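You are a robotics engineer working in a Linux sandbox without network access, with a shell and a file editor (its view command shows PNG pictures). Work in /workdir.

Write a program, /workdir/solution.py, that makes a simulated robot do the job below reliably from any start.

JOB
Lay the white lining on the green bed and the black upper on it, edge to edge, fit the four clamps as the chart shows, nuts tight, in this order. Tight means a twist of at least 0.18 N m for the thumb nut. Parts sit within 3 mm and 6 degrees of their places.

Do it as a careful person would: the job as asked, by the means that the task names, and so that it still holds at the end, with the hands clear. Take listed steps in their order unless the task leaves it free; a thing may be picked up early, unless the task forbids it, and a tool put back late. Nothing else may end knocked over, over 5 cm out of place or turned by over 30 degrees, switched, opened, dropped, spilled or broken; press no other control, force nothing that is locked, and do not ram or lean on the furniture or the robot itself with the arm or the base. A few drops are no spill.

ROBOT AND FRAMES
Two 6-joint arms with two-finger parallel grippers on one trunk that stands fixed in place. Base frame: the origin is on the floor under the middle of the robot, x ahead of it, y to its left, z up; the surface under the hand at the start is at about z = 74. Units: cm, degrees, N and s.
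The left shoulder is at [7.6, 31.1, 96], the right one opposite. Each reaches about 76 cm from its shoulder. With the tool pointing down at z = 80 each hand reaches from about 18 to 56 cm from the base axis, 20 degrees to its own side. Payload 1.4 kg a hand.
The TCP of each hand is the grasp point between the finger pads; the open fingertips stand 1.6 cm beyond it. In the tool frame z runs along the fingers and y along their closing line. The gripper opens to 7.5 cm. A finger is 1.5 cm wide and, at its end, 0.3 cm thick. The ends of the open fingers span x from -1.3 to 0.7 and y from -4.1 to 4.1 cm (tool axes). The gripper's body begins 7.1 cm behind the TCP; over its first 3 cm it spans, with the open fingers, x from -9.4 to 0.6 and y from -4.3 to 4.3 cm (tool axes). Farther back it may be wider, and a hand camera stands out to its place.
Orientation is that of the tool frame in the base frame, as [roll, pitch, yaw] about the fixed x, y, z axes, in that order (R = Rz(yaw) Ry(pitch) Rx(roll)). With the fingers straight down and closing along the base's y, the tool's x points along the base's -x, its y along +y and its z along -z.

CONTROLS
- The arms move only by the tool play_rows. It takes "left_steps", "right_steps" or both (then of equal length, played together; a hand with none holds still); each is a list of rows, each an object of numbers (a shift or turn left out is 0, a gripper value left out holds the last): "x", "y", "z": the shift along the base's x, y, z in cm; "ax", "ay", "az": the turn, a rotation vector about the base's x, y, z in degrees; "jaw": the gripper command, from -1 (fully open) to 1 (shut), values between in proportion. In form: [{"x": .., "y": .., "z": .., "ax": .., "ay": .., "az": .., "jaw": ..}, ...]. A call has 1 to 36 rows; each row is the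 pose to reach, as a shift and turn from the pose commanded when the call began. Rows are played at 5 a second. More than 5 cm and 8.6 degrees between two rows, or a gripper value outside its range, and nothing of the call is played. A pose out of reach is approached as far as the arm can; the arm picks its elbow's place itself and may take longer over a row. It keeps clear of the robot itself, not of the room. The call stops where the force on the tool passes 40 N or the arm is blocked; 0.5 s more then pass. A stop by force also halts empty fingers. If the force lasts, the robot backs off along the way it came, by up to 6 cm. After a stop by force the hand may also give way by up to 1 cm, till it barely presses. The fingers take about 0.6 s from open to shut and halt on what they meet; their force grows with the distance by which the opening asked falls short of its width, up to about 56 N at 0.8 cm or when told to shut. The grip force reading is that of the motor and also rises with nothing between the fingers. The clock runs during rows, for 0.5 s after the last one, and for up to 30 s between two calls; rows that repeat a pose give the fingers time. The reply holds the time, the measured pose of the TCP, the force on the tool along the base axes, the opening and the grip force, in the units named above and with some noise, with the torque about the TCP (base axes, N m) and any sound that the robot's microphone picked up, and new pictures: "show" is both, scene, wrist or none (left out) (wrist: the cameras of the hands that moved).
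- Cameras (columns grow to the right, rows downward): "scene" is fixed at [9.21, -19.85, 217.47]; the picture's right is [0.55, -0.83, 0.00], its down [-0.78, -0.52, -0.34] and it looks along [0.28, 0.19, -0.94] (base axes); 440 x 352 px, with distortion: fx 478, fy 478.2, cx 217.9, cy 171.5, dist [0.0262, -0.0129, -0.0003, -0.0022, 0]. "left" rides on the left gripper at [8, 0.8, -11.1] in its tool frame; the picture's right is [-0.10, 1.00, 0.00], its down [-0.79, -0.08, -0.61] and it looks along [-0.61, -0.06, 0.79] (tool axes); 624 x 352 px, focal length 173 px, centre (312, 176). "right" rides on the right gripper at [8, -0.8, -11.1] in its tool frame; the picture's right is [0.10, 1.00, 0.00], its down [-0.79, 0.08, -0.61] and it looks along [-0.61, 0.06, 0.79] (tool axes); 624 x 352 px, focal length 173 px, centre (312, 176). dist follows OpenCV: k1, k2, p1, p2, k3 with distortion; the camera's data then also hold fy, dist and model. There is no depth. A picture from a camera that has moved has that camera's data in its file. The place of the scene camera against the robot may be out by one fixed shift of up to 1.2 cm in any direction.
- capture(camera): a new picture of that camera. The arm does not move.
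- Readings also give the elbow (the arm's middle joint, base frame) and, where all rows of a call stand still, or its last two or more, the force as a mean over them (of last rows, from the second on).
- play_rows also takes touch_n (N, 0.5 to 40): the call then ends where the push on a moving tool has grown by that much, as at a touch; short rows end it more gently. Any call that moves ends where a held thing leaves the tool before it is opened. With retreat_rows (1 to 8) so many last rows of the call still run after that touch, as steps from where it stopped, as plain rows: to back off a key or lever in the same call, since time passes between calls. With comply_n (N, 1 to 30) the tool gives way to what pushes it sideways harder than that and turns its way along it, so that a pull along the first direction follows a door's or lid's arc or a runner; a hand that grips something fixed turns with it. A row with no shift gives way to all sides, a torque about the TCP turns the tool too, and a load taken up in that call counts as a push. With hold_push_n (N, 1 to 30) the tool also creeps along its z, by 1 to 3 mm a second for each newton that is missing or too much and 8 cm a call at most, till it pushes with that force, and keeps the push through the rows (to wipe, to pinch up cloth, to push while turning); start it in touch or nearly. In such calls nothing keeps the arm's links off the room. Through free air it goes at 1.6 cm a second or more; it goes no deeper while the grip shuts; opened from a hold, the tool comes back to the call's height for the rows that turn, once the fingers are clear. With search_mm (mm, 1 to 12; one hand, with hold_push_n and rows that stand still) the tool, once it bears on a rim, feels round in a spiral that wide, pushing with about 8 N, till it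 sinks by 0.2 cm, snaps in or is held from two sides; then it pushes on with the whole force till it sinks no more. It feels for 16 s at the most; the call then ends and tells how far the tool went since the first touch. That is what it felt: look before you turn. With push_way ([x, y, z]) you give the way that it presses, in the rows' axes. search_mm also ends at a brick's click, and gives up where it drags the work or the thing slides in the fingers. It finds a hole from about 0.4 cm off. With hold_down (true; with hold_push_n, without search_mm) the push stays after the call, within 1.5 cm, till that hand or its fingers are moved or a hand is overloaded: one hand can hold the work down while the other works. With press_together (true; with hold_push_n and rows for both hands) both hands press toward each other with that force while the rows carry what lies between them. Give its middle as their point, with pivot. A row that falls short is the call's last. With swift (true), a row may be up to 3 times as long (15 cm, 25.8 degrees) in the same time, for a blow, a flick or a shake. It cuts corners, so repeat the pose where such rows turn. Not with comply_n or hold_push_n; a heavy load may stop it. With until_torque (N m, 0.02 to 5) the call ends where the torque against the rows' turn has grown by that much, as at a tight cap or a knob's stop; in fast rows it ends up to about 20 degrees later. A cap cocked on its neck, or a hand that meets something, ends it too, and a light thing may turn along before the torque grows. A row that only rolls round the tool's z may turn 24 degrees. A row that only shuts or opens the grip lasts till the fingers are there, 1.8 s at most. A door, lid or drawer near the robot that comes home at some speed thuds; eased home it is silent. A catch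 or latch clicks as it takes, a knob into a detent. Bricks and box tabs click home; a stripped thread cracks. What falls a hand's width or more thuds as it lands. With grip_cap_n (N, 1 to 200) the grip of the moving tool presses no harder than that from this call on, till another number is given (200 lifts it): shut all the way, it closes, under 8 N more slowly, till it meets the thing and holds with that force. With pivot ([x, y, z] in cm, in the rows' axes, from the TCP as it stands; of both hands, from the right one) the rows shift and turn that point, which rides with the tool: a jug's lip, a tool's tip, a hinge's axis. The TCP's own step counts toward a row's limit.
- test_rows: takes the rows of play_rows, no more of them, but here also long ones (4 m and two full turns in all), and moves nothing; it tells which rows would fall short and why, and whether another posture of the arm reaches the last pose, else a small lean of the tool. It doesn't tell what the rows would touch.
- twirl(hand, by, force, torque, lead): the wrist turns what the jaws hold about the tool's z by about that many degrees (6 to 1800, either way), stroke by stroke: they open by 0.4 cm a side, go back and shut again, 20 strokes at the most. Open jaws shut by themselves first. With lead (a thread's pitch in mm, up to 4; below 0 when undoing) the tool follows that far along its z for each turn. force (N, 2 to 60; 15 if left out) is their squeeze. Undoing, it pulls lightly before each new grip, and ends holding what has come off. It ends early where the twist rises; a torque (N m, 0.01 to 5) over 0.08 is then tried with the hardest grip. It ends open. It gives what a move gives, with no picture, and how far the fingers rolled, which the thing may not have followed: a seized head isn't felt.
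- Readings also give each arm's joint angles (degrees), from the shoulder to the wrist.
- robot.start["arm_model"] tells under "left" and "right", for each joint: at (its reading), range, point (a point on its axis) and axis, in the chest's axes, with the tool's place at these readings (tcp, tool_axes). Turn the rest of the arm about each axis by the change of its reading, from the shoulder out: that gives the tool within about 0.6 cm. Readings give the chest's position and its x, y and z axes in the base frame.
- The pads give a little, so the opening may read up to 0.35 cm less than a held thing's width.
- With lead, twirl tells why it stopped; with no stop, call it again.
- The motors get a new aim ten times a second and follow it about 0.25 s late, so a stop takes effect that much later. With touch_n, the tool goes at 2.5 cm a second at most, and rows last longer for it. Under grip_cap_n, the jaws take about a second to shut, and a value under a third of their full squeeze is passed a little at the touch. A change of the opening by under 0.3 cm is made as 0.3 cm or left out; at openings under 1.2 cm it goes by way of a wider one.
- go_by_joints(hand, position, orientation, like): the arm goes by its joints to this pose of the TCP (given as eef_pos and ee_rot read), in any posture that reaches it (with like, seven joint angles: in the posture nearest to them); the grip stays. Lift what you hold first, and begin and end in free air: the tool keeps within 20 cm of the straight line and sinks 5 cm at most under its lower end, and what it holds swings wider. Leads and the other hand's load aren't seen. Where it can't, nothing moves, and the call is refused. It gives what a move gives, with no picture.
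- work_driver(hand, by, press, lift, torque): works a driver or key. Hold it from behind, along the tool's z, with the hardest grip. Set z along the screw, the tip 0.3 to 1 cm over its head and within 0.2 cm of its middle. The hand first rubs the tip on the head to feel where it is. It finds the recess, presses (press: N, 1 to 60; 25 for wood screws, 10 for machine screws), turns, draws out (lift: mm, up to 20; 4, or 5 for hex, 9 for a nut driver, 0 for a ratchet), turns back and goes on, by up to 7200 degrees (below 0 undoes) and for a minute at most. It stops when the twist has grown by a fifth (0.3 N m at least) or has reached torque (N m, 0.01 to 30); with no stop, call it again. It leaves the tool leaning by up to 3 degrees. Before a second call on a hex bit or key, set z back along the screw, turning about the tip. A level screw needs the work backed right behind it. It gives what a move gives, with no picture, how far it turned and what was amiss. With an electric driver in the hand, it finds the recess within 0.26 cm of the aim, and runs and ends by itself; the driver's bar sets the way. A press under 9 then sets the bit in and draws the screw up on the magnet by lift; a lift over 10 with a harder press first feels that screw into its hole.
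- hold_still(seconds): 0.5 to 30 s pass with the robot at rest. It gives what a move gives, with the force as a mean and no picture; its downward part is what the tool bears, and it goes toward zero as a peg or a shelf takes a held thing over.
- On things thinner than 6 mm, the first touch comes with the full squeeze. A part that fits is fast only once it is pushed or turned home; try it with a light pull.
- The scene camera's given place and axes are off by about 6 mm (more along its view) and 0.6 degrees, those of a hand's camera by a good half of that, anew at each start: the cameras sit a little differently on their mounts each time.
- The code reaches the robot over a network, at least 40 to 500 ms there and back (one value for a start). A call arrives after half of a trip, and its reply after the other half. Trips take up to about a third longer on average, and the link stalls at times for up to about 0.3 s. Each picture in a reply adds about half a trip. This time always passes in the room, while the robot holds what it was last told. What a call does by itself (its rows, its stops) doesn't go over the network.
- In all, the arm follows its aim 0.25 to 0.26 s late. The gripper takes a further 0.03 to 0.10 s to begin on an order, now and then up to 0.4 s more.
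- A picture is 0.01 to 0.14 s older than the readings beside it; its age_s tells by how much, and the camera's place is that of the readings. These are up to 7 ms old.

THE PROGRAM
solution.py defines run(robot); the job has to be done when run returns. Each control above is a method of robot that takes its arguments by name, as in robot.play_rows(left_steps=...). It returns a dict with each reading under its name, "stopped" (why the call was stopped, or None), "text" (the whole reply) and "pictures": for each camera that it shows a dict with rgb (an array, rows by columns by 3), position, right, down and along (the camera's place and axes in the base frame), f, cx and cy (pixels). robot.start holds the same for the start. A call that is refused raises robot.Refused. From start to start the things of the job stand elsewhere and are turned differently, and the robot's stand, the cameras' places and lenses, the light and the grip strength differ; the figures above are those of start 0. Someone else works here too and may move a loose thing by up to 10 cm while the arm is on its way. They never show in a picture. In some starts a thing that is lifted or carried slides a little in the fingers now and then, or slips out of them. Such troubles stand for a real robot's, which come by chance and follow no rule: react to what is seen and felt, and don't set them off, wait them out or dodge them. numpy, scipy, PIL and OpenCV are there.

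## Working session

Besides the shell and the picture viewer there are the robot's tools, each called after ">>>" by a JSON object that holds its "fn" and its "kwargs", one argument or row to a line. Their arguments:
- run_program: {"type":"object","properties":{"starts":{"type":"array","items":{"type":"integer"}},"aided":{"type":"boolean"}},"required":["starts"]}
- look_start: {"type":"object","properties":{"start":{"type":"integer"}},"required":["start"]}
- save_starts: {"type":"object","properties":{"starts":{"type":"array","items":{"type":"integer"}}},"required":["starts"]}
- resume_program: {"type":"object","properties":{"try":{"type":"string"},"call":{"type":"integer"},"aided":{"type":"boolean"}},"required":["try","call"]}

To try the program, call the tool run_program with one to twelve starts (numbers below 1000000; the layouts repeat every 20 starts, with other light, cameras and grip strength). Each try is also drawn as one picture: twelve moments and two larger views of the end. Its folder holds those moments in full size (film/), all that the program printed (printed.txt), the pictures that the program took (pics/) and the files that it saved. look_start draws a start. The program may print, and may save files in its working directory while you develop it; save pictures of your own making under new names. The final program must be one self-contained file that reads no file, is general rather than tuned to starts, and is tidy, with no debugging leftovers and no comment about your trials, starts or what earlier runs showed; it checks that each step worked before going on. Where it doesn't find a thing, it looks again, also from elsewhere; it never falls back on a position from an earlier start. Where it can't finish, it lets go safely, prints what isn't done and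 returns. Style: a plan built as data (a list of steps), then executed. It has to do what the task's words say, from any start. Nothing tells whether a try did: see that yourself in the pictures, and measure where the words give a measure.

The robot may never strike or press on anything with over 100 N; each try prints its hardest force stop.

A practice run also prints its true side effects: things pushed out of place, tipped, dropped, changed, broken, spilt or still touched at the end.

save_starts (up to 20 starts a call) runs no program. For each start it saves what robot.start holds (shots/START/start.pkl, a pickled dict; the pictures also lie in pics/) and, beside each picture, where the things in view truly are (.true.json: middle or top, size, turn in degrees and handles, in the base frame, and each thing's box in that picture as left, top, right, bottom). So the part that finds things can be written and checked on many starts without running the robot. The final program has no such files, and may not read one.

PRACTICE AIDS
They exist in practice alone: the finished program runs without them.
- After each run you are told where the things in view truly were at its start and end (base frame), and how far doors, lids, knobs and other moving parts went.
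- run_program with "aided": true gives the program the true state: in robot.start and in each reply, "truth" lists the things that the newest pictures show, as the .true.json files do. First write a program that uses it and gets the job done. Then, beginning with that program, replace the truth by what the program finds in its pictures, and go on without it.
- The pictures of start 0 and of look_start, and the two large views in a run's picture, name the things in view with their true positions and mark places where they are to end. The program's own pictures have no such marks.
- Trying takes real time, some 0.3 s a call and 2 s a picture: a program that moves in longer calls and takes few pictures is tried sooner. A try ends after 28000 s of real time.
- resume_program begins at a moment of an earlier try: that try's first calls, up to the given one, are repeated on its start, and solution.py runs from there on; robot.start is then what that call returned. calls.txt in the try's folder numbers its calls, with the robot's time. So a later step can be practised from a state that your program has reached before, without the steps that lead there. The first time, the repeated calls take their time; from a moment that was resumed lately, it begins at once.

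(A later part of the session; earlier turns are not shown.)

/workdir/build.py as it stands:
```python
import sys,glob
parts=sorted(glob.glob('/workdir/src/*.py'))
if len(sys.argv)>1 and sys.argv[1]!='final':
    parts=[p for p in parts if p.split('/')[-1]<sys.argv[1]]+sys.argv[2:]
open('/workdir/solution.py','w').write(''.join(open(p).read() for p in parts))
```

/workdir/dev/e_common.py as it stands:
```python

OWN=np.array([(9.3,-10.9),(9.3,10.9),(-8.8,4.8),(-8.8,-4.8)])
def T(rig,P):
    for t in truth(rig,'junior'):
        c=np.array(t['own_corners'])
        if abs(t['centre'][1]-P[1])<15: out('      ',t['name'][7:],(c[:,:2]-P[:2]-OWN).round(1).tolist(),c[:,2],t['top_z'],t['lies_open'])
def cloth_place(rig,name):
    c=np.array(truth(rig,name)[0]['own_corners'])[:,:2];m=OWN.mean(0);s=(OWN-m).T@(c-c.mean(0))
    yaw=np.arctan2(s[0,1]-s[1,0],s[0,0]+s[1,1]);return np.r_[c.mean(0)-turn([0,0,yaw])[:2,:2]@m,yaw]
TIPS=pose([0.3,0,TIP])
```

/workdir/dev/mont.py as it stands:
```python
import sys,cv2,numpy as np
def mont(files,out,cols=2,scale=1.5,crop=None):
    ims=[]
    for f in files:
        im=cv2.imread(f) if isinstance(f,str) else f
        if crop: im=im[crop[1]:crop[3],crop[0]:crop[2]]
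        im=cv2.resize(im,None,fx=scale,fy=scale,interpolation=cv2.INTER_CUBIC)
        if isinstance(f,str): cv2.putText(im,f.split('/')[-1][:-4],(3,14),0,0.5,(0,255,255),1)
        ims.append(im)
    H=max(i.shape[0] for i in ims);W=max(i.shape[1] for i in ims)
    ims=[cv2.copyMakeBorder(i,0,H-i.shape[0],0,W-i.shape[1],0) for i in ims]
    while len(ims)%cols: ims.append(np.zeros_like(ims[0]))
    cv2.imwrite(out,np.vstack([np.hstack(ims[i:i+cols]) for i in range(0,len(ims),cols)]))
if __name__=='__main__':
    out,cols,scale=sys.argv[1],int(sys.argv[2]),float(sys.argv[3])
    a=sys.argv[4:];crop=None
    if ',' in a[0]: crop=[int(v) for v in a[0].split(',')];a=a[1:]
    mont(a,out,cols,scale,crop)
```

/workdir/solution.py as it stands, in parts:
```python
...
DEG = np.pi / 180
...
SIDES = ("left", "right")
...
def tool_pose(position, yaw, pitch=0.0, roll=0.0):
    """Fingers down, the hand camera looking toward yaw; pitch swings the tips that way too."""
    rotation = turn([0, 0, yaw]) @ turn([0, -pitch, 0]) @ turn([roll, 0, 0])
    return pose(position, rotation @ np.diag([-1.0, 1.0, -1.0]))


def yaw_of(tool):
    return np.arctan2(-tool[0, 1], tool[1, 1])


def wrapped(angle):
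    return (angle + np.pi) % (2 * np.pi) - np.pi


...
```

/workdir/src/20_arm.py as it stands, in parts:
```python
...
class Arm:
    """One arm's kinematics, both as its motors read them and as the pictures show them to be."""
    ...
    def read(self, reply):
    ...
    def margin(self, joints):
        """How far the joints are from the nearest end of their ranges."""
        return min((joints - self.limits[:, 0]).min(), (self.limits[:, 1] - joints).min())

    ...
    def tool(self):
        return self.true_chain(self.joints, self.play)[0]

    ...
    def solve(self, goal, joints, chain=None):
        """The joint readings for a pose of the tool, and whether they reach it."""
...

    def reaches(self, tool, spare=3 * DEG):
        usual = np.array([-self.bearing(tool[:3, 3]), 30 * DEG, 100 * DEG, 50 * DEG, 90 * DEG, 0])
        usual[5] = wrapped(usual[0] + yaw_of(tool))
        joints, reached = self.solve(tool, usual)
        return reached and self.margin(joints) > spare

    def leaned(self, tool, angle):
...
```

>>> {"fn": "resume_program", "kwargs": {
  "try": "012_start0",
  "call": 48,
  "aided": true
}}

```text
start 0: the program ran to its end; ended at 156 s after 21 calls; force stops 0; side effects: none; picture: runs/014_start0/film.png
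truly, at the start (base frame, cm): junior lining middle [40.2, 31.0, 74.1], its own corners [[48.5, 20.1, 74.1], [48.5, 41.9, 74.1], [30.4, 35.8, 74.1], [30.4, 26.2, 74.1]], 100% lying open; junior upper middle [40.2, -32.0, 74.2], its own corners [[48.5, -42.9, 74.2], [48.5, -21.1, 74.2], [30.4, -27.2, 74.2], [30.4, -36.8, 74.2]], 100% lying open; finger clamp middle [55.5, 37.9, 74.8], turned -83.0 degrees; finger clamp middle [68.3, 33.4, 74.8], turned -142.0 degrees; finger clamp middle [62.4, 7.2, 74.8], turned 144.0 degrees; finger clamp middle [54.7, 21.6, 74.8], turned -54.0 degrees; thumb nut middle [55.5, -23.7, 74.7], turned -59.0 degrees; thumb nut middle [59.7, -44.7, 74.7], turned -146.0 degrees; thumb nut middle [64.9, -9.4, 74.7], turned -104.0 degrees; thumb nut middle [52.1, -35.3, 74.7], turned 144.0 degrees
truly, at the end (base frame, cm): junior lining middle [42.9, -0.8, 75.2], its own corners [[51.0, -11.9, 75.2], [51.2, 10.2, 75.2], [33.2, 3.9, 75.2], [33.1, -5.4, 75.2]], 100% lying open; junior upper middle [43.7, 0.0, 76.1], its own corners [[53.3, -9.6, 75.4], [50.0, 12.1, 75.4], [33.8, 2.9, 77.4], [35.4, -5.4, 76.7]], 100% lying open; finger clamp middle [55.5, 37.9, 74.8], turned -83.0 degrees; finger clamp middle [68.3, 33.4, 74.8], turned -142.0 degrees; finger clamp middle [62.4, 7.2, 74.8], turned 144.0 degrees; finger clamp middle [54.7, 21.6, 74.8], turned -54.0 degrees; thumb nut middle [55.5, -23.7, 74.7], turned -59.0 degrees; thumb nut middle [59.7, -44.7, 74.7], turned -146.0 degrees; thumb nut middle [64.9, -9.4, 74.7], turned -104.0 degrees; thumb nut middle [52.1, -35.3, 74.7], turned 144.0 degrees; chart middle [78.1, 4.1, 87.3], turned -90.0 degrees
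```

```bash
cd /workdir && D=$(ls -d runs/* | tail -1); cat $D/out.txt | cut -c1-200; ls $D/pics/*.png | xargs -n1 basename | tr '\n' ' '
```

```text
49 t101 w6 above r [ 31.97 -31.98  76.24] yaw 89.5 tilt [-0.48  0.42] F [-1.4 -0.4  4.3] M [ 0.    0.07 -0.03] gap 4.01 0.0 
50 t103 w13 push r [ 32.05 -32.01  75.88] yaw 89.5 tilt [-0.38  0.32] F [-2.11 -0.4   9.23] M [0.12 0.   0.08] gap 3.98 0.1 
51 t109 w36 pinch r [ 32.74 -32.11  75.91] yaw 90.2 tilt [ 0.91 -0.96] F [-1.15  0.06 10.43] M [ 0.25  0.03 -0.02] gap 0.38 15.5 
       upper [[-1.4, -0.3], [-1.0, -0.7], [-0.0, -1.0], [-0.4, 1.0]] [74.2 74.2 74.5 74.2] 75.4 1.0
52 t112 w45 lift r [ 48.23 -31.77  92.71] yaw 90.4 tilt [32.43  0.25] F [-2.6  0.5  0.3] M [0.03 0.14 0.04] gap 0.36 13.9 
53 t115 w56 over r [52.28 -0.5  92.96] yaw 90.3 tilt [32.65  0.1 ] F [-6.69 -7.69 -2.51] M [0.09 0.02 0.08] gap 0.36 13.7 
       lining [[-0.2, -0.5], [-0.5, -0.0], [-0.1, -0.9], [0.1, -0.1]] [75.2 75.2 75.2 75.2] 75.9 1.0
       upper [[1.7, 2.0], [3.5, -0.8], [17.2, -1.3], [16.0, 2.1]] [76.1 77.3 89.6 90.1] 92.4 0.35
SNAP 53
54 t118 w66 taut [-0.04  0.2  -0.1 ] r [43.44 -0.68 86.78] yaw 89.8 tilt [28.86  0.  ] F [ 5.4  7.5 -1.3] M [-0.12  0.06  0.04] gap 0.36 14.2 
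       lining [[-0.2, -0.5], [-0.5, -0.0], [-0.1, -0.9], [0.1, -0.1]] [75.2 75.2 75.2 75.2] 75.9 1.0
       upper [[1.2, -1.0], [2.3, -0.4], [8.3, -1.4], [7.2, 1.6]] [75.  75.1 83.6 84.2] 86.2 0.82
55 t121 w75 down r [37.54 -0.26 78.39] yaw 89.6 tilt [16.47  0.26] F [-4.1 -5.7  2.9] M [ 0.07 -0.16  0.  ] gap 0.36 14.4 
       lining [[-0.3, -0.5], [-0.5, -0.1], [-0.2, -0.8], [-0.1, -0.2]] [75.2 75.2 75.2 75.2] 75.3 1.0
       upper [[-0.4, -0.9], [1.2, -1.4], [2.6, -1.2], [1.5, 1.2]] [75.5 75.5 75.4 76.1] 77.9 1.0
SNAP 55
   REL [ 0.79 -0.86] -4.812004741036355
57 t126 w88 over r [51.27  0.25 93.24] yaw 88.1 tilt [41.67  8.79] F [5.76 6.07 0.1 ] M [0.01 0.13 0.01] gap 0.36 13.3 
58 t129 w98 taut [0.09 0.2  0.16] r [42.45 -0.59 86.53] yaw 85.1 tilt [40.4  11.85] F [ 3.9  4.1 -2.2] M [-0.09  0.1   0.12] gap 0.36 13.7 
       lining [[-0.2, -0.5], [-0.5, -0.1], [-0.2, -0.8], [-0.0, -0.1]] [75.2 75.2 75.2 75.2] 75.7 1.0
       upper [[3.2, 2.4], [-1.0, 2.3], [7.6, -1.3], [7.3, 2.0]] [74.7 75.5 84.  83. ] 86.3 0.81
59 t131 w106 down r [36.46 -1.09 78.1 ] yaw 86.8 tilt [31.26 16.35] F [ 2.   3.3 -1.9] M [-0.15 -0.02 -0.02] gap 0.36 14.3 
       lining [[-0.3, -0.5], [-0.5, -0.1], [-0.2, -0.8], [-0.1, -0.2]] [75.2 75.2 75.2 75.2] 75.3 1.0
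       upper [[1.1, 2.0], [-1.9, 1.7], [1.4, -1.3], [2.2, 0.8]] [75.5 75.4 75.9 75.8] 78.1 1.0
SNAP 59
   REL [0.02 2.15] 7.427307580825569
61 t136 w118 over r [51.25 -1.62 93.13] yaw 87.3 tilt [32.81 -1.03] F [-6.22 -6.17 -1.39] M [-0.01 -0.07 -0.01] gap 0.36 13.8 
62 t139 w127 taut [ 0.01  0.09 -0.08] r [42.37 -1.44 86.77] yaw 87.1 tilt [28.7  -1.21] F [4.3 3.5 0.7] M [-0.12  0.02  0.02] gap 0.36 13.6 
       lining [[-0.3, -0.5], [-0.5, -0.1], [-0.2, -0.8], [-0.0, -0.2]] [75.2 75.2 75.2 75.2] 75.7 1.0
       upper [[-0.5, -2.8], [2.3, -2.3], [7.5, -2.2], [6.1, 0.9]] [75.3 75.  83.7 84.4] 86.1 0.81
63 t142 w137 down r [36.47 -0.9  78.29] yaw 87.1 tilt [16.3  -0.71] F [-3.  -3.8  1.6] M [ 0.05 -0.1   0.03] gap 0.36 13.9 
       lining [[-0.3, -0.5], [-0.5, -0.1], [-0.3, -0.8], [-0.1, -0.2]] [75.2 75.2 75.2 75.2] 75.3 1.0
       upper [[-2.2, -2.0], [0.7, -3.0], [2.2, -2.0], [0.6, 0.7]] [77.9 75.5 75.4 76. ] 77.9 0.98
SNAP 63
   REL [-0.37 -2.2 ] -8.453352230387804
65 t147 w151 over r [51.36  0.26 93.17] yaw 85.5 tilt [44.32 11.05] F [ 5.45  5.42 -0.67] M [-0.08  0.07 -0.07] gap 0.36 13.0 
66 t150 w161 taut [0.11 0.13 0.11] r [42.48 -0.6  86.58] yaw 85.9 tilt [40.45 12.55] F [ 1.   0.5 -2.6] M [0.04 0.   0.07] gap 0.36 13.2 
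       lining [[-0.3, -0.5], [-0.5, -0.1], [-0.2, -0.8], [-0.1, -0.1]] [75.2 75.2 75.2 75.2] 75.7 1.0
       upper [[3.1, 1.9], [-0.6, 2.0], [7.7, -1.3], [7.5, 2.0]] [74.7 75.4 84.  83.1] 86.3 0.79
67 t153 w172 down r [36.42 -1.17 78.22] yaw 85.5 tilt [33.99 19.14] F [0.1 1.2 2.9] M [-0.11 -0.06  0.  ] gap 0.36 13.6 
       lining [[-0.3, -0.5], [-0.6, -0.1], [-0.3, -0.8], [-0.1, -0.2]] [75.2 75.2 75.2 75.2] 75.3 1.0
       upper [[1.3, 1.9], [-1.8, 1.8], [1.6, -1.4], [2.5, 1.1]] [75.4 75.5 76.  75.5] 78.3 1.0
SNAP 67
   REL [0.23 2.15] 7.35588218922789
68 t154 w179 open r [35.26 -1.01 78.25] yaw 84.0 tilt [34.94 19.71] F [ 3.7  3.1 -0.6] M [-0.1   0.04  0.08] gap 4.01 0.1 
       lining [[-1.0, -0.5], [-0.8, -0.2], [-0.8, -0.4], [-0.8, -0.1]] [75.2 75.2 75.2 75.2] 75.4 1.0
       upper [[1.3, 1.8], [-2.1, 1.7], [-0.1, -1.4], [1.5, -0.1]] [75.4 75.4 77.4 76.6] 78.2 1.0
69 t156 w183 look r [41.89 -0.45 87.25] yaw 83.3 tilt [34.05 28.11] F [-0.4  0.9 -3.1] M [ 0.07 -0.08 -0.1 ] gap 4.03 0.1 
       lining [[-1.0, -0.5], [-0.8, -0.2], [-0.7, -0.4], [-0.8, -0.1]] [75.2 75.2 75.2 75.2] 75.4 1.0
       upper [[1.3, 1.8], [-2.0, 1.7], [-0.1, -1.4], [1.5, -0.1]] [75.4 75.4 77.4 76.7] 78.3 1.0
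SNAP 69
073_right.png 076_right.png 078_right.png 079_right.png 083_right.png 085_right.png 089_right.png 090_right.png 094_right.png 095_right.png 097_right.png 098_right.png 
```

```bash
cd /workdir/runs/014_start0/pics && python3 ../../../dev/mont.py /workdir/v/a.png 3 0.8 073_right.png 076_right.png 078_right.png 079_right.png 097_right.png 098_right.png; cd /workdir; python3 - <<'E'
p='src/20_arm.py'
s=open(p).read()
s=s.replace('''        usual = np.array([-self.bearing(tool[:3, 3]), 30 * DEG, 100 * DEG, 50 * DEG, 90 * DEG, 0])
        usual[5] = wrapped(usual[0] + yaw_of(tool))
        joints, reached = self.solve(tool, usual)
        return reached and self.margin(joints) > spare
''','''        joints, reached = self.posture(tool)
        return reached and self.margin(joints) > spare
''').replace('''    def reaches(self''','''    def posture(self, tool):
        bearing = self.bearing(tool[:3, 3])
        roll = wrapped(yaw_of(tool) - bearing)
        return self.solve(tool, np.r_[-self.sign * bearing, np.array([30, 100, 50, 90]) * DEG,
                                      self.sign * roll])

    def reaches(self''')
open(p,'w').write(s)
E
python3 build.py 50 dev/exp_base.py dev/e_common.py dev/e6.py && python3 - <<'E'
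import sys,pickle;sys.path.insert(0,'/workdir')
from solution import *
np.set_printoptions(precision=0,suppress=True)
st=pickle.load(open('/workdir/shots/0/start.pkl','rb'))
for s in SIDES:
  a=Arm(st,s)
  for yaw in(-60,0,90): print(s,yaw,a.posture(tool_pose([40,0,80],yaw*DEG*-a.sign))[0]/DEG)
E
```

```text
left -60 [36. 47. 79. 53. 90. 96.]
left 0 [38. 58. 60. 62. 90. 38.]
left 90 [ 45.  56.  62.  61.  90. -45.]
right -60 [36. 47. 79. 53. 90. 96.]
right 0 [38. 57. 61. 62. 90. 38.]
right 90 [ 45.  56.  62.  61.  90. -45.]
```

View /workdir/v/a.png

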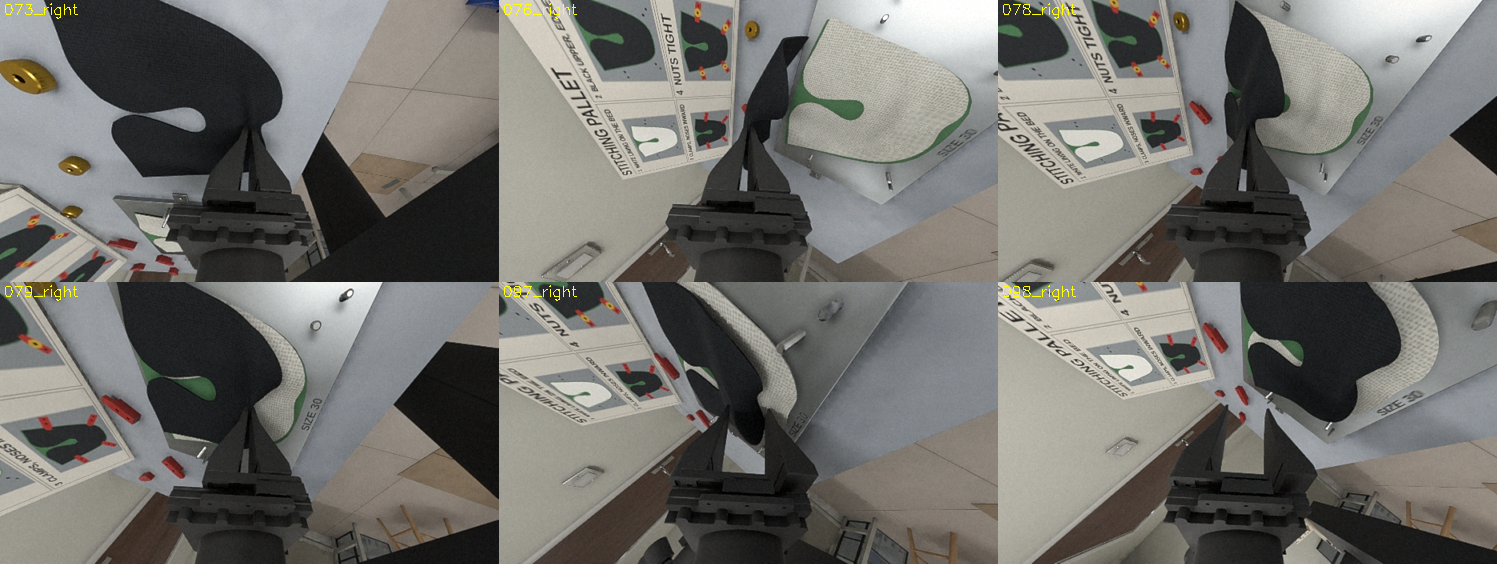

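```bash
cd /workdir; cat src/10_geometry.py src/20_arm.py
```

```text
"""Loads a stitching pallet: lining, upper, four finger clamps, four thumb nuts.

The arms read their own pose wrongly by degrees, so each arm is calibrated as it works, from
what its hand camera sees of the pallet and of its own fingers. Lengths are in cm and angles in
radians, except where a name says otherwise. A pose is a 4 x 4 matrix; a place is (x, y, yaw).
"""
import cv2
import numpy as np
from scipy import ndimage

DEG = np.pi / 180
UP = np.array([0.0, 0.0, 1.0])
SIDES = ("left", "right")


# ---------------------------------------------------------------- geometry

def turn(vector):
    return cv2.Rodrigues(np.asarray(vector, float))[0]


def turn_vector(rotation):
    return cv2.Rodrigues(np.ascontiguousarray(rotation))[0].ravel()


def pose(position, rotation=np.eye(3)):
    result = np.eye(4)
    result[:3, :3] = rotation
    result[:3, 3] = position
    return result


def inverse(frame):
    return pose(-frame[:3, :3].T @ frame[:3, 3], frame[:3, :3].T)


def apply(frame, points):
    return np.asarray(points, float) @ frame[:3, :3].T + frame[:3, 3]


def nudged(frame, step):
    """The frame shifted by step[:3] and turned about its own origin by step[3:], in world axes."""
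    return pose(frame[:3, 3] + step[:3], turn(step[3:]) @ frame[:3, :3])


def shifted(frame, shift):
    return pose(frame[:3, 3] + shift, frame[:3, :3])


def difference(goal, frame):
    """The step for which nudged(frame, step) is the goal."""
    return np.r_[goal[:3, 3] - frame[:3, 3], turn_vector(goal[:3, :3] @ frame[:3, :3].T)]


def flat_pose(place, z):
    return pose([place[0], place[1], z], turn([0, 0, place[2]]))


def place_of(frame):
    return np.array([frame[0, 3], frame[1, 3], np.arctan2(frame[1, 0], frame[0, 0])])


def tool_pose(position, yaw, pitch=0.0, roll=0.0):
    """Fingers down, the hand camera looking toward yaw; pitch swings the tips that way too."""
    rotation = turn([0, 0, yaw]) @ turn([0, -pitch, 0]) @ turn([roll, 0, 0])
    return pose(position, rotation @ np.diag([-1.0, 1.0, -1.0]))


def yaw_of(tool):
    return np.arctan2(-tool[0, 1], tool[1, 1])


def wrapped(angle):
    return (angle + np.pi) % (2 * np.pi) - np.pi


def unit(vectors):
    return vectors / np.maximum(np.linalg.norm(vectors, axis=-1, keepdims=True), 1e-9)


def cross(a, b):
    return np.stack([a[..., 1] * b[..., 2] - a[..., 2] * b[..., 1],
                     a[..., 2] * b[..., 0] - a[..., 0] * b[..., 2],
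                     a[..., 0] * b[..., 1] - a[..., 1] * b[..., 0]], -1)


def at_height(points, z):
    return np.column_stack([points, np.full(len(points), z)])


def mirrored(half):
    """A closed polygon, counterclockwise, from its half on the +y side given from -x on."""
    half = np.array(half, float)
    other = half * [1, -1]
    return np.vstack([other, half[::-1][half[::-1, 1] > 0]])


def along_edges(polygon, spacing, corner_gap=0.0):
    """Evenly spaced points on a closed polygon with their tangents, but none at sharp corners."""
    polygon = np.asarray(polygon, float)
    sides = np.roll(polygon, -1, 0) - polygon
    ends = np.r_[0, np.cumsum(np.linalg.norm(sides, axis=1))]
    count = max(int(ends[-1] / spacing), 4)
    runs = (np.arange(count) + 0.5) * ends[-1] / count
    index = np.searchsorted(ends, runs) - 1
    tangents = unit(sides)
    points = polygon[index] + tangents[index] * (runs - ends[index])[:, None]
    keep = np.ones(count, bool)
    for corner in polygon[(tangents * np.roll(tangents, 1, 0)).sum(1) < 0.7]:
        keep &= np.linalg.norm(points - corner, axis=1) >= corner_gap
    return points[keep], tangents[index][keep]


def depth_inside(polygon, points):
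    """Signed distance of each point from the polygon's outline, positive inside."""
    contour = np.asarray(polygon, np.float32)
    return np.array([cv2.pointPolygonTest(contour, (float(p[0]), float(p[1])), True)
                     for p in points])


# ---------------------------------------------------------------- shapes of the things

TABLE_Z = 74.0
PLATE_Z = TABLE_Z + 0.77
BED_Z = TABLE_Z + 1.1
STUD_TOP_Z = PLATE_Z + 2.3

# In the pallet's frame, x from the toe to the heel. A cloth in its place has the same frame.
PLATE = mirrored([(-12.12, 15.13), (11.77, 15.13)])
BED = mirrored([
    (-10.10, 0.00), (-10.06, 1.28), (-9.93, 2.54), (-9.62, 3.77), (-9.33, 4.33), (-9.02, 4.89),
    (-8.60, 5.37), (-8.16, 5.83), (-7.14, 6.59), (-6.02, 7.21), (-4.83, 7.69), (-3.60, 8.08),
    (-1.75, 8.64), (0.13, 9.06), (2.64, 9.63), (5.78, 10.35), (9.54, 11.22), (10.02, 8.55),
    (10.48, 5.93), (10.71, 4.64), (10.74, 3.32)])
CLOTH = mirrored([
    (-9.87, 0.00), (-9.84, 1.25), (-9.72, 2.49), (-9.45, 3.71), (-9.19, 4.29), (-8.85, 4.82),
    (-8.44, 5.31), (-7.98, 5.74), (-6.95, 6.48), (-5.84, 7.08), (-4.66, 7.54), (-3.46, 7.91),
    (-1.66, 8.45), (0.17, 8.86), (2.61, 9.38), (5.65, 10.06), (9.31, 10.91), (9.65, 8.94),
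    (10.05, 6.75), (10.36, 5.45), (10.50, 4.55), (10.45, 3.66), (10.22, 2.83), (9.86, 2.08),
    (9.37, 1.41), (8.70, 0.94), (7.95, 0.58), (7.12, 0.38), (6.24, 0.36), (4.93, 0.56),
    (3.65, 0.93), (2.37, 1.36), (1.48, 1.59), (1.00, 1.61), (0.53, 1.52), (0.11, 1.26),
    (-0.18, 0.88), (-0.36, 0.45), (-0.41, 0.00)])
# Each seat is the place of a clamp: its stud, and the way that its nose points.
SEATS = [(x, side * y, -side * yaw * DEG)
         for x, y, yaw in ((-8.75, 8.0, 52.2), (3.1, 11.3, 79.0)) for side in (1, -1)]
PIN_BEHIND_STUD = 2.2

# One finger's silhouette as its camera sees it: x and z in the tool frame, y from the pad.
FINGER = np.array([(-4.656, 0.202, -3.255), (-0.580, -0.020, 1.370), (0.565, 0.056, 1.689),
                   (0.703, 0.265, 1.543), (0.717, 0.736, -1.177), (0.735, 2.396, -5.205)])
TIP = 1.6
FULL_GAP = 7.5


# ---------------------------------------------------------------- arms

JOINTS = [0, 1, 3, 4, 5, 6]
FRICTION_LAG = np.array([0.22, 0.92, 0.50, 0.48, 0.48, 0.38]) * DEG
LAG_SCATTER = 0.18 * DEG
STIFFNESS = 15.0
# Errors of an arm: joint zeros, place and turn of its base and of its camera, play, sag.
ZERO, BASE, MOUNT, PLAY, SAG = (slice(0, 6), slice(6, 12), slice(12, 18), slice(18, 24),
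                                slice(24, 27))
ERROR_SPREAD = np.r_[np.array([2.0, 0.8, 0.8, 3.0, 3.0, 3.0]) * DEG,
                     [2.0, 2.0, 1.2], np.array([0.7, 0.7, 2.0]) * DEG,
                     [0.3] * 3, [0.35 * DEG] * 3, [0.08 * DEG] * 6, [0.3 * DEG] * 3]
USUAL_ERRORS = np.r_[np.zeros(18), np.array([-0.12, -0.04, 0, -0.03, -0.08, -0.03]) * DEG,
                     np.zeros(3)]


def read_tool(reply, side):
    roll, pitch, yaw = np.array(reply[side + "_ee_rot"]) * DEG
    rotation = turn([0, 0, yaw]) @ turn([0, pitch, 0]) @ turn([roll, 0, 0])
    return pose(reply[side + "_eef_pos"], rotation)


def nearest_rotation(columns):
    left, _, right = np.linalg.svd(np.column_stack(columns))
    return left @ right


def read_camera(picture):
    axes = nearest_rotation([picture["right"], picture["down"], picture["along"]])
    return pose(picture["position"], axes)


class Arm:
    """One arm's kinematics, both as its motors read them and as the pictures show them to be."""

    def __init__(self, start, side):
        model = start["arm_model"][side]
        chest = pose(start["chest position"], nearest_rotation(start["chest axes"]))
        self.side = side
        self.sign = 1 if side == "left" else -1
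        self.reference = np.array(model["at"])[JOINTS] * DEG
        self.limits = np.array(model["range"])[JOINTS] * DEG
        self.points = apply(chest, np.array(model["point"])[JOINTS])
        self.axes = unit(np.array(model["axis"])[JOINTS] @ chest[:3, :3].T)
        self.reference_tool = chest @ pose(model["tcp"], nearest_rotation(model["tool_axes"]))
        self.mount = inverse(read_tool(start, side)) @ read_camera(start["pictures"][side])
        self.errors = USUAL_ERRORS.copy()
        self.covariance = np.diag(ERROR_SPREAD ** 2)
        self.sightings = []
        self.finger_sightings = []
        self.lose_aim(start)

    def read(self, reply):
        self.read_pose = read_tool(reply, self.side)
        joints = np.array(reply[self.side + "_joint angles"])[JOINTS] * DEG
        self.joints = self.solve(self.read_pose, joints, self.chain)[0]
        self.set_aim(self.aim)
        self.gap = reply[self.side + "_finger_gap"]
        self.grip = reply[self.side + "_grip_force"]
        self.force = np.array(reply.get(self.side + "_mean force")
                              or reply[self.side + "_contact_force"])
        self.moment = np.array(reply[self.side + "_moment"])

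    def lose_aim(self, reply):
        """The robot has set the commanded pose itself, somewhere near the pose that is read."""
        self.aim = read_tool(reply, self.side)
        self.aim_doubt = np.full(6, (0.5 * DEG) ** 2)
        self.read(reply)

    def follow_push(self, force):
        """The robot has moved the commanded pose along the tool till it presses with this force."""
        along = self.aim[:3, 2]
        ahead = along @ (self.aim[:3, 3] - self.read_pose[:3, 3])
        self.set_aim(shifted(self.aim, along * ((force + 3) / STIFFNESS - ahead)))
        self.aim_doubt = np.maximum(self.aim_doubt, (0.3 * DEG) ** 2)

    def set_aim(self, aim):
        self.aim = aim
        self.lag = self.solve(aim, self.joints, self.chain)[0] - self.joints
        self.play = np.clip(self.lag / (0.5 * self.friction(self.joints)), -1, 1)

    def infer_aim(self, runs):
        """After these last runs through free air, the joints trail the aim by their friction."""
        gain = (np.abs(runs) > DEG) * self.aim_doubt / (self.aim_doubt + LAG_SCATTER ** 2)
        lag = self.lag + gain * (np.sign(runs) * self.friction(self.joints) - self.lag)
        self.aim_doubt = (1 - gain) * self.aim_doubt + (0.04 * DEG) ** 2
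        self.set_aim(self.chain(self.joints + lag)[0])

    def margin(self, joints):
        """How far the joints are from the nearest end of their ranges."""
        return min((joints - self.limits[:, 0]).min(), (self.limits[:, 1] - joints).min())

    def chain(self, joints):
        """The tool's pose as the motors would read it, with each joint's point and axis."""
        rotation, shift = np.eye(3), np.zeros(3)
        points, axes = np.empty((6, 3)), np.empty((6, 3))
        for k, (point, axis) in enumerate(zip(self.points, self.axes)):
            points[k], axes[k] = rotation @ point + shift, rotation @ axis
            rotation = rotation @ turn(axis * (joints[k] - self.reference[k]))
            shift = points[k] - rotation @ point
        return pose(shift, rotation) @ self.reference_tool, points, axes

    def sag_loads(self, joints):
        """About how far out the weights lie from the three pitch joints, less the usual."""
        upper = np.sin(joints[1])
        fore = np.sin(joints[1] + joints[2])
        hand = np.sin(joints[1] + joints[2] + joints[3])
        return np.array([upper + 0.7 * fore + 0.3 * hand - 1.1, fore + 0.4 * hand - 0.8, hand])

    def friction(self, joints):
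        """By how much each joint trails its aim as it slides; the shoulder's load adds to it."""
        return FRICTION_LAG * [1, max(1 + self.sag_loads(joints)[0] / 1.1, 0.3), 1, 1, 1, 1]

    def true_chain(self, joints, play=np.zeros(6)):
        true_joints = joints + self.errors[ZERO] + self.errors[PLAY] * play
        true_joints[1:4] += self.errors[SAG] * self.sag_loads(joints)
        tool, points, axes = self.chain(true_joints)
        foot = pose(self.points[0])
        base = nudged(foot, self.errors[BASE]) @ inverse(foot)
        return base @ tool, apply(base, points), axes @ base[:3, :3].T

    @property
    def tool(self):
        return self.true_chain(self.joints, self.play)[0]

    @property
    def true_mount(self):
        return nudged(self.mount, self.errors[MOUNT])

    def solve(self, goal, joints, chain=None):
        """The joint readings for a pose of the tool, and whether they reach it."""
        chain = chain or self.true_chain
        joints = joints.copy()
        scale = np.array([1, 1, 1, 20, 20, 20.0])
        for _ in range(30):
            tool, points, axes = chain(joints)
            miss = difference(goal, tool) * scale
            if np.abs(miss).max() < 2e-3:
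                return joints, True
            slopes = np.hstack([cross(axes, tool[:3, 3] - points), axes]) * scale
            step = np.linalg.solve(slopes @ slopes.T + 0.05 * np.eye(6), slopes @ miss)
            joints += step * min(1.0, 0.4 / np.abs(step).max())
        return joints, False

    def bearing(self, position):
        """The direction from the shoulder to this position."""
        return np.arctan2(position[1] - self.points[0, 1], position[0] - self.points[0, 0])

    def posture(self, tool):
        bearing = self.bearing(tool[:3, 3])
        roll = wrapped(yaw_of(tool) - bearing)
        return self.solve(tool, np.r_[-self.sign * bearing, np.array([30, 100, 50, 90]) * DEG,
                                      self.sign * roll])

    def reaches(self, tool, spare=3 * DEG):
        joints, reached = self.posture(tool)
        return reached and self.margin(joints) > spare

    def leaned(self, tool, angle):
        """The pose with its fingers swung away from the shoulder."""
        bearing = self.bearing(tool[:3, 3])
        return nudged(tool, angle * np.array([0, 0, 0, np.sin(bearing), -np.cos(bearing), 0]))

    def eased(self, tool):
        """The pose, leaned as far as the arm needs to reach it."""
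        for angle in np.arange(0, 61, 5) * DEG:
            if self.reaches(self.leaned(tool, angle)):
                return self.leaned(tool, angle)
        raise Trouble("the %s arm can't reach %s" % (self.side, tool[:3, 3].round()))

    def camera_model(self, joints, play):
        """The camera's pose, its slopes by the errors, and the scatter that they don't explain."""
        tool, points, axes = self.true_chain(joints, play)
        camera = tool @ self.true_mount
        by_joint = np.hstack([cross(axes, camera[:3, 3] - points), axes]).T
        slopes = np.zeros((6, len(self.errors)))
        slopes[:, ZERO] = by_joint
        slopes[:, BASE] = np.eye(6)
        slopes[:3, 9:12] = cross(np.eye(3), camera[:3, 3] - points[0]).T
        slopes[:, MOUNT] = np.kron(np.eye(2), tool[:3, :3])
        slopes[:, PLAY] = by_joint * play
        slopes[:, SAG] = by_joint[:, 1:4] * self.sag_loads(joints)
        scatter = (by_joint @ by_joint.T * (0.08 * DEG) ** 2
                   + np.diag([0.02 ** 2] * 3 + [(0.04 * DEG) ** 2] * 3))
        return camera, slopes, scatter

    def expected_camera(self):
        camera, slopes, scatter = self.camera_model(self.joints, self.play)
        return camera, slopes @ self.covariance @ slopes.T + scatter

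    def calibrate(self):
        """Finds the errors that best explain all sightings of the pallet and of the fingers."""
        for _ in range(4):
            normal = np.diag(ERROR_SPREAD ** -2.0)
            pull = normal @ (USUAL_ERRORS - self.errors)
            for mount, weight in self.finger_sightings:
                normal[MOUNT, MOUNT] += weight
                pull[MOUNT] += weight @ difference(mount, self.true_mount)
            for joints, play, seen, information in self.sightings:
                camera, slopes, scatter = self.camera_model(joints, play)
                weight = information @ np.linalg.inv(np.eye(6) + scatter @ information)
                miss = difference(seen, camera)
                if len(self.sightings) > 4:
                    weight = weight / (1 + miss @ weight @ miss / 30)
                normal += slopes.T @ weight @ slopes
                pull += slopes.T @ weight @ miss
            self.covariance = np.linalg.inv(normal)
            self.errors = self.errors + self.covariance @ pull
```

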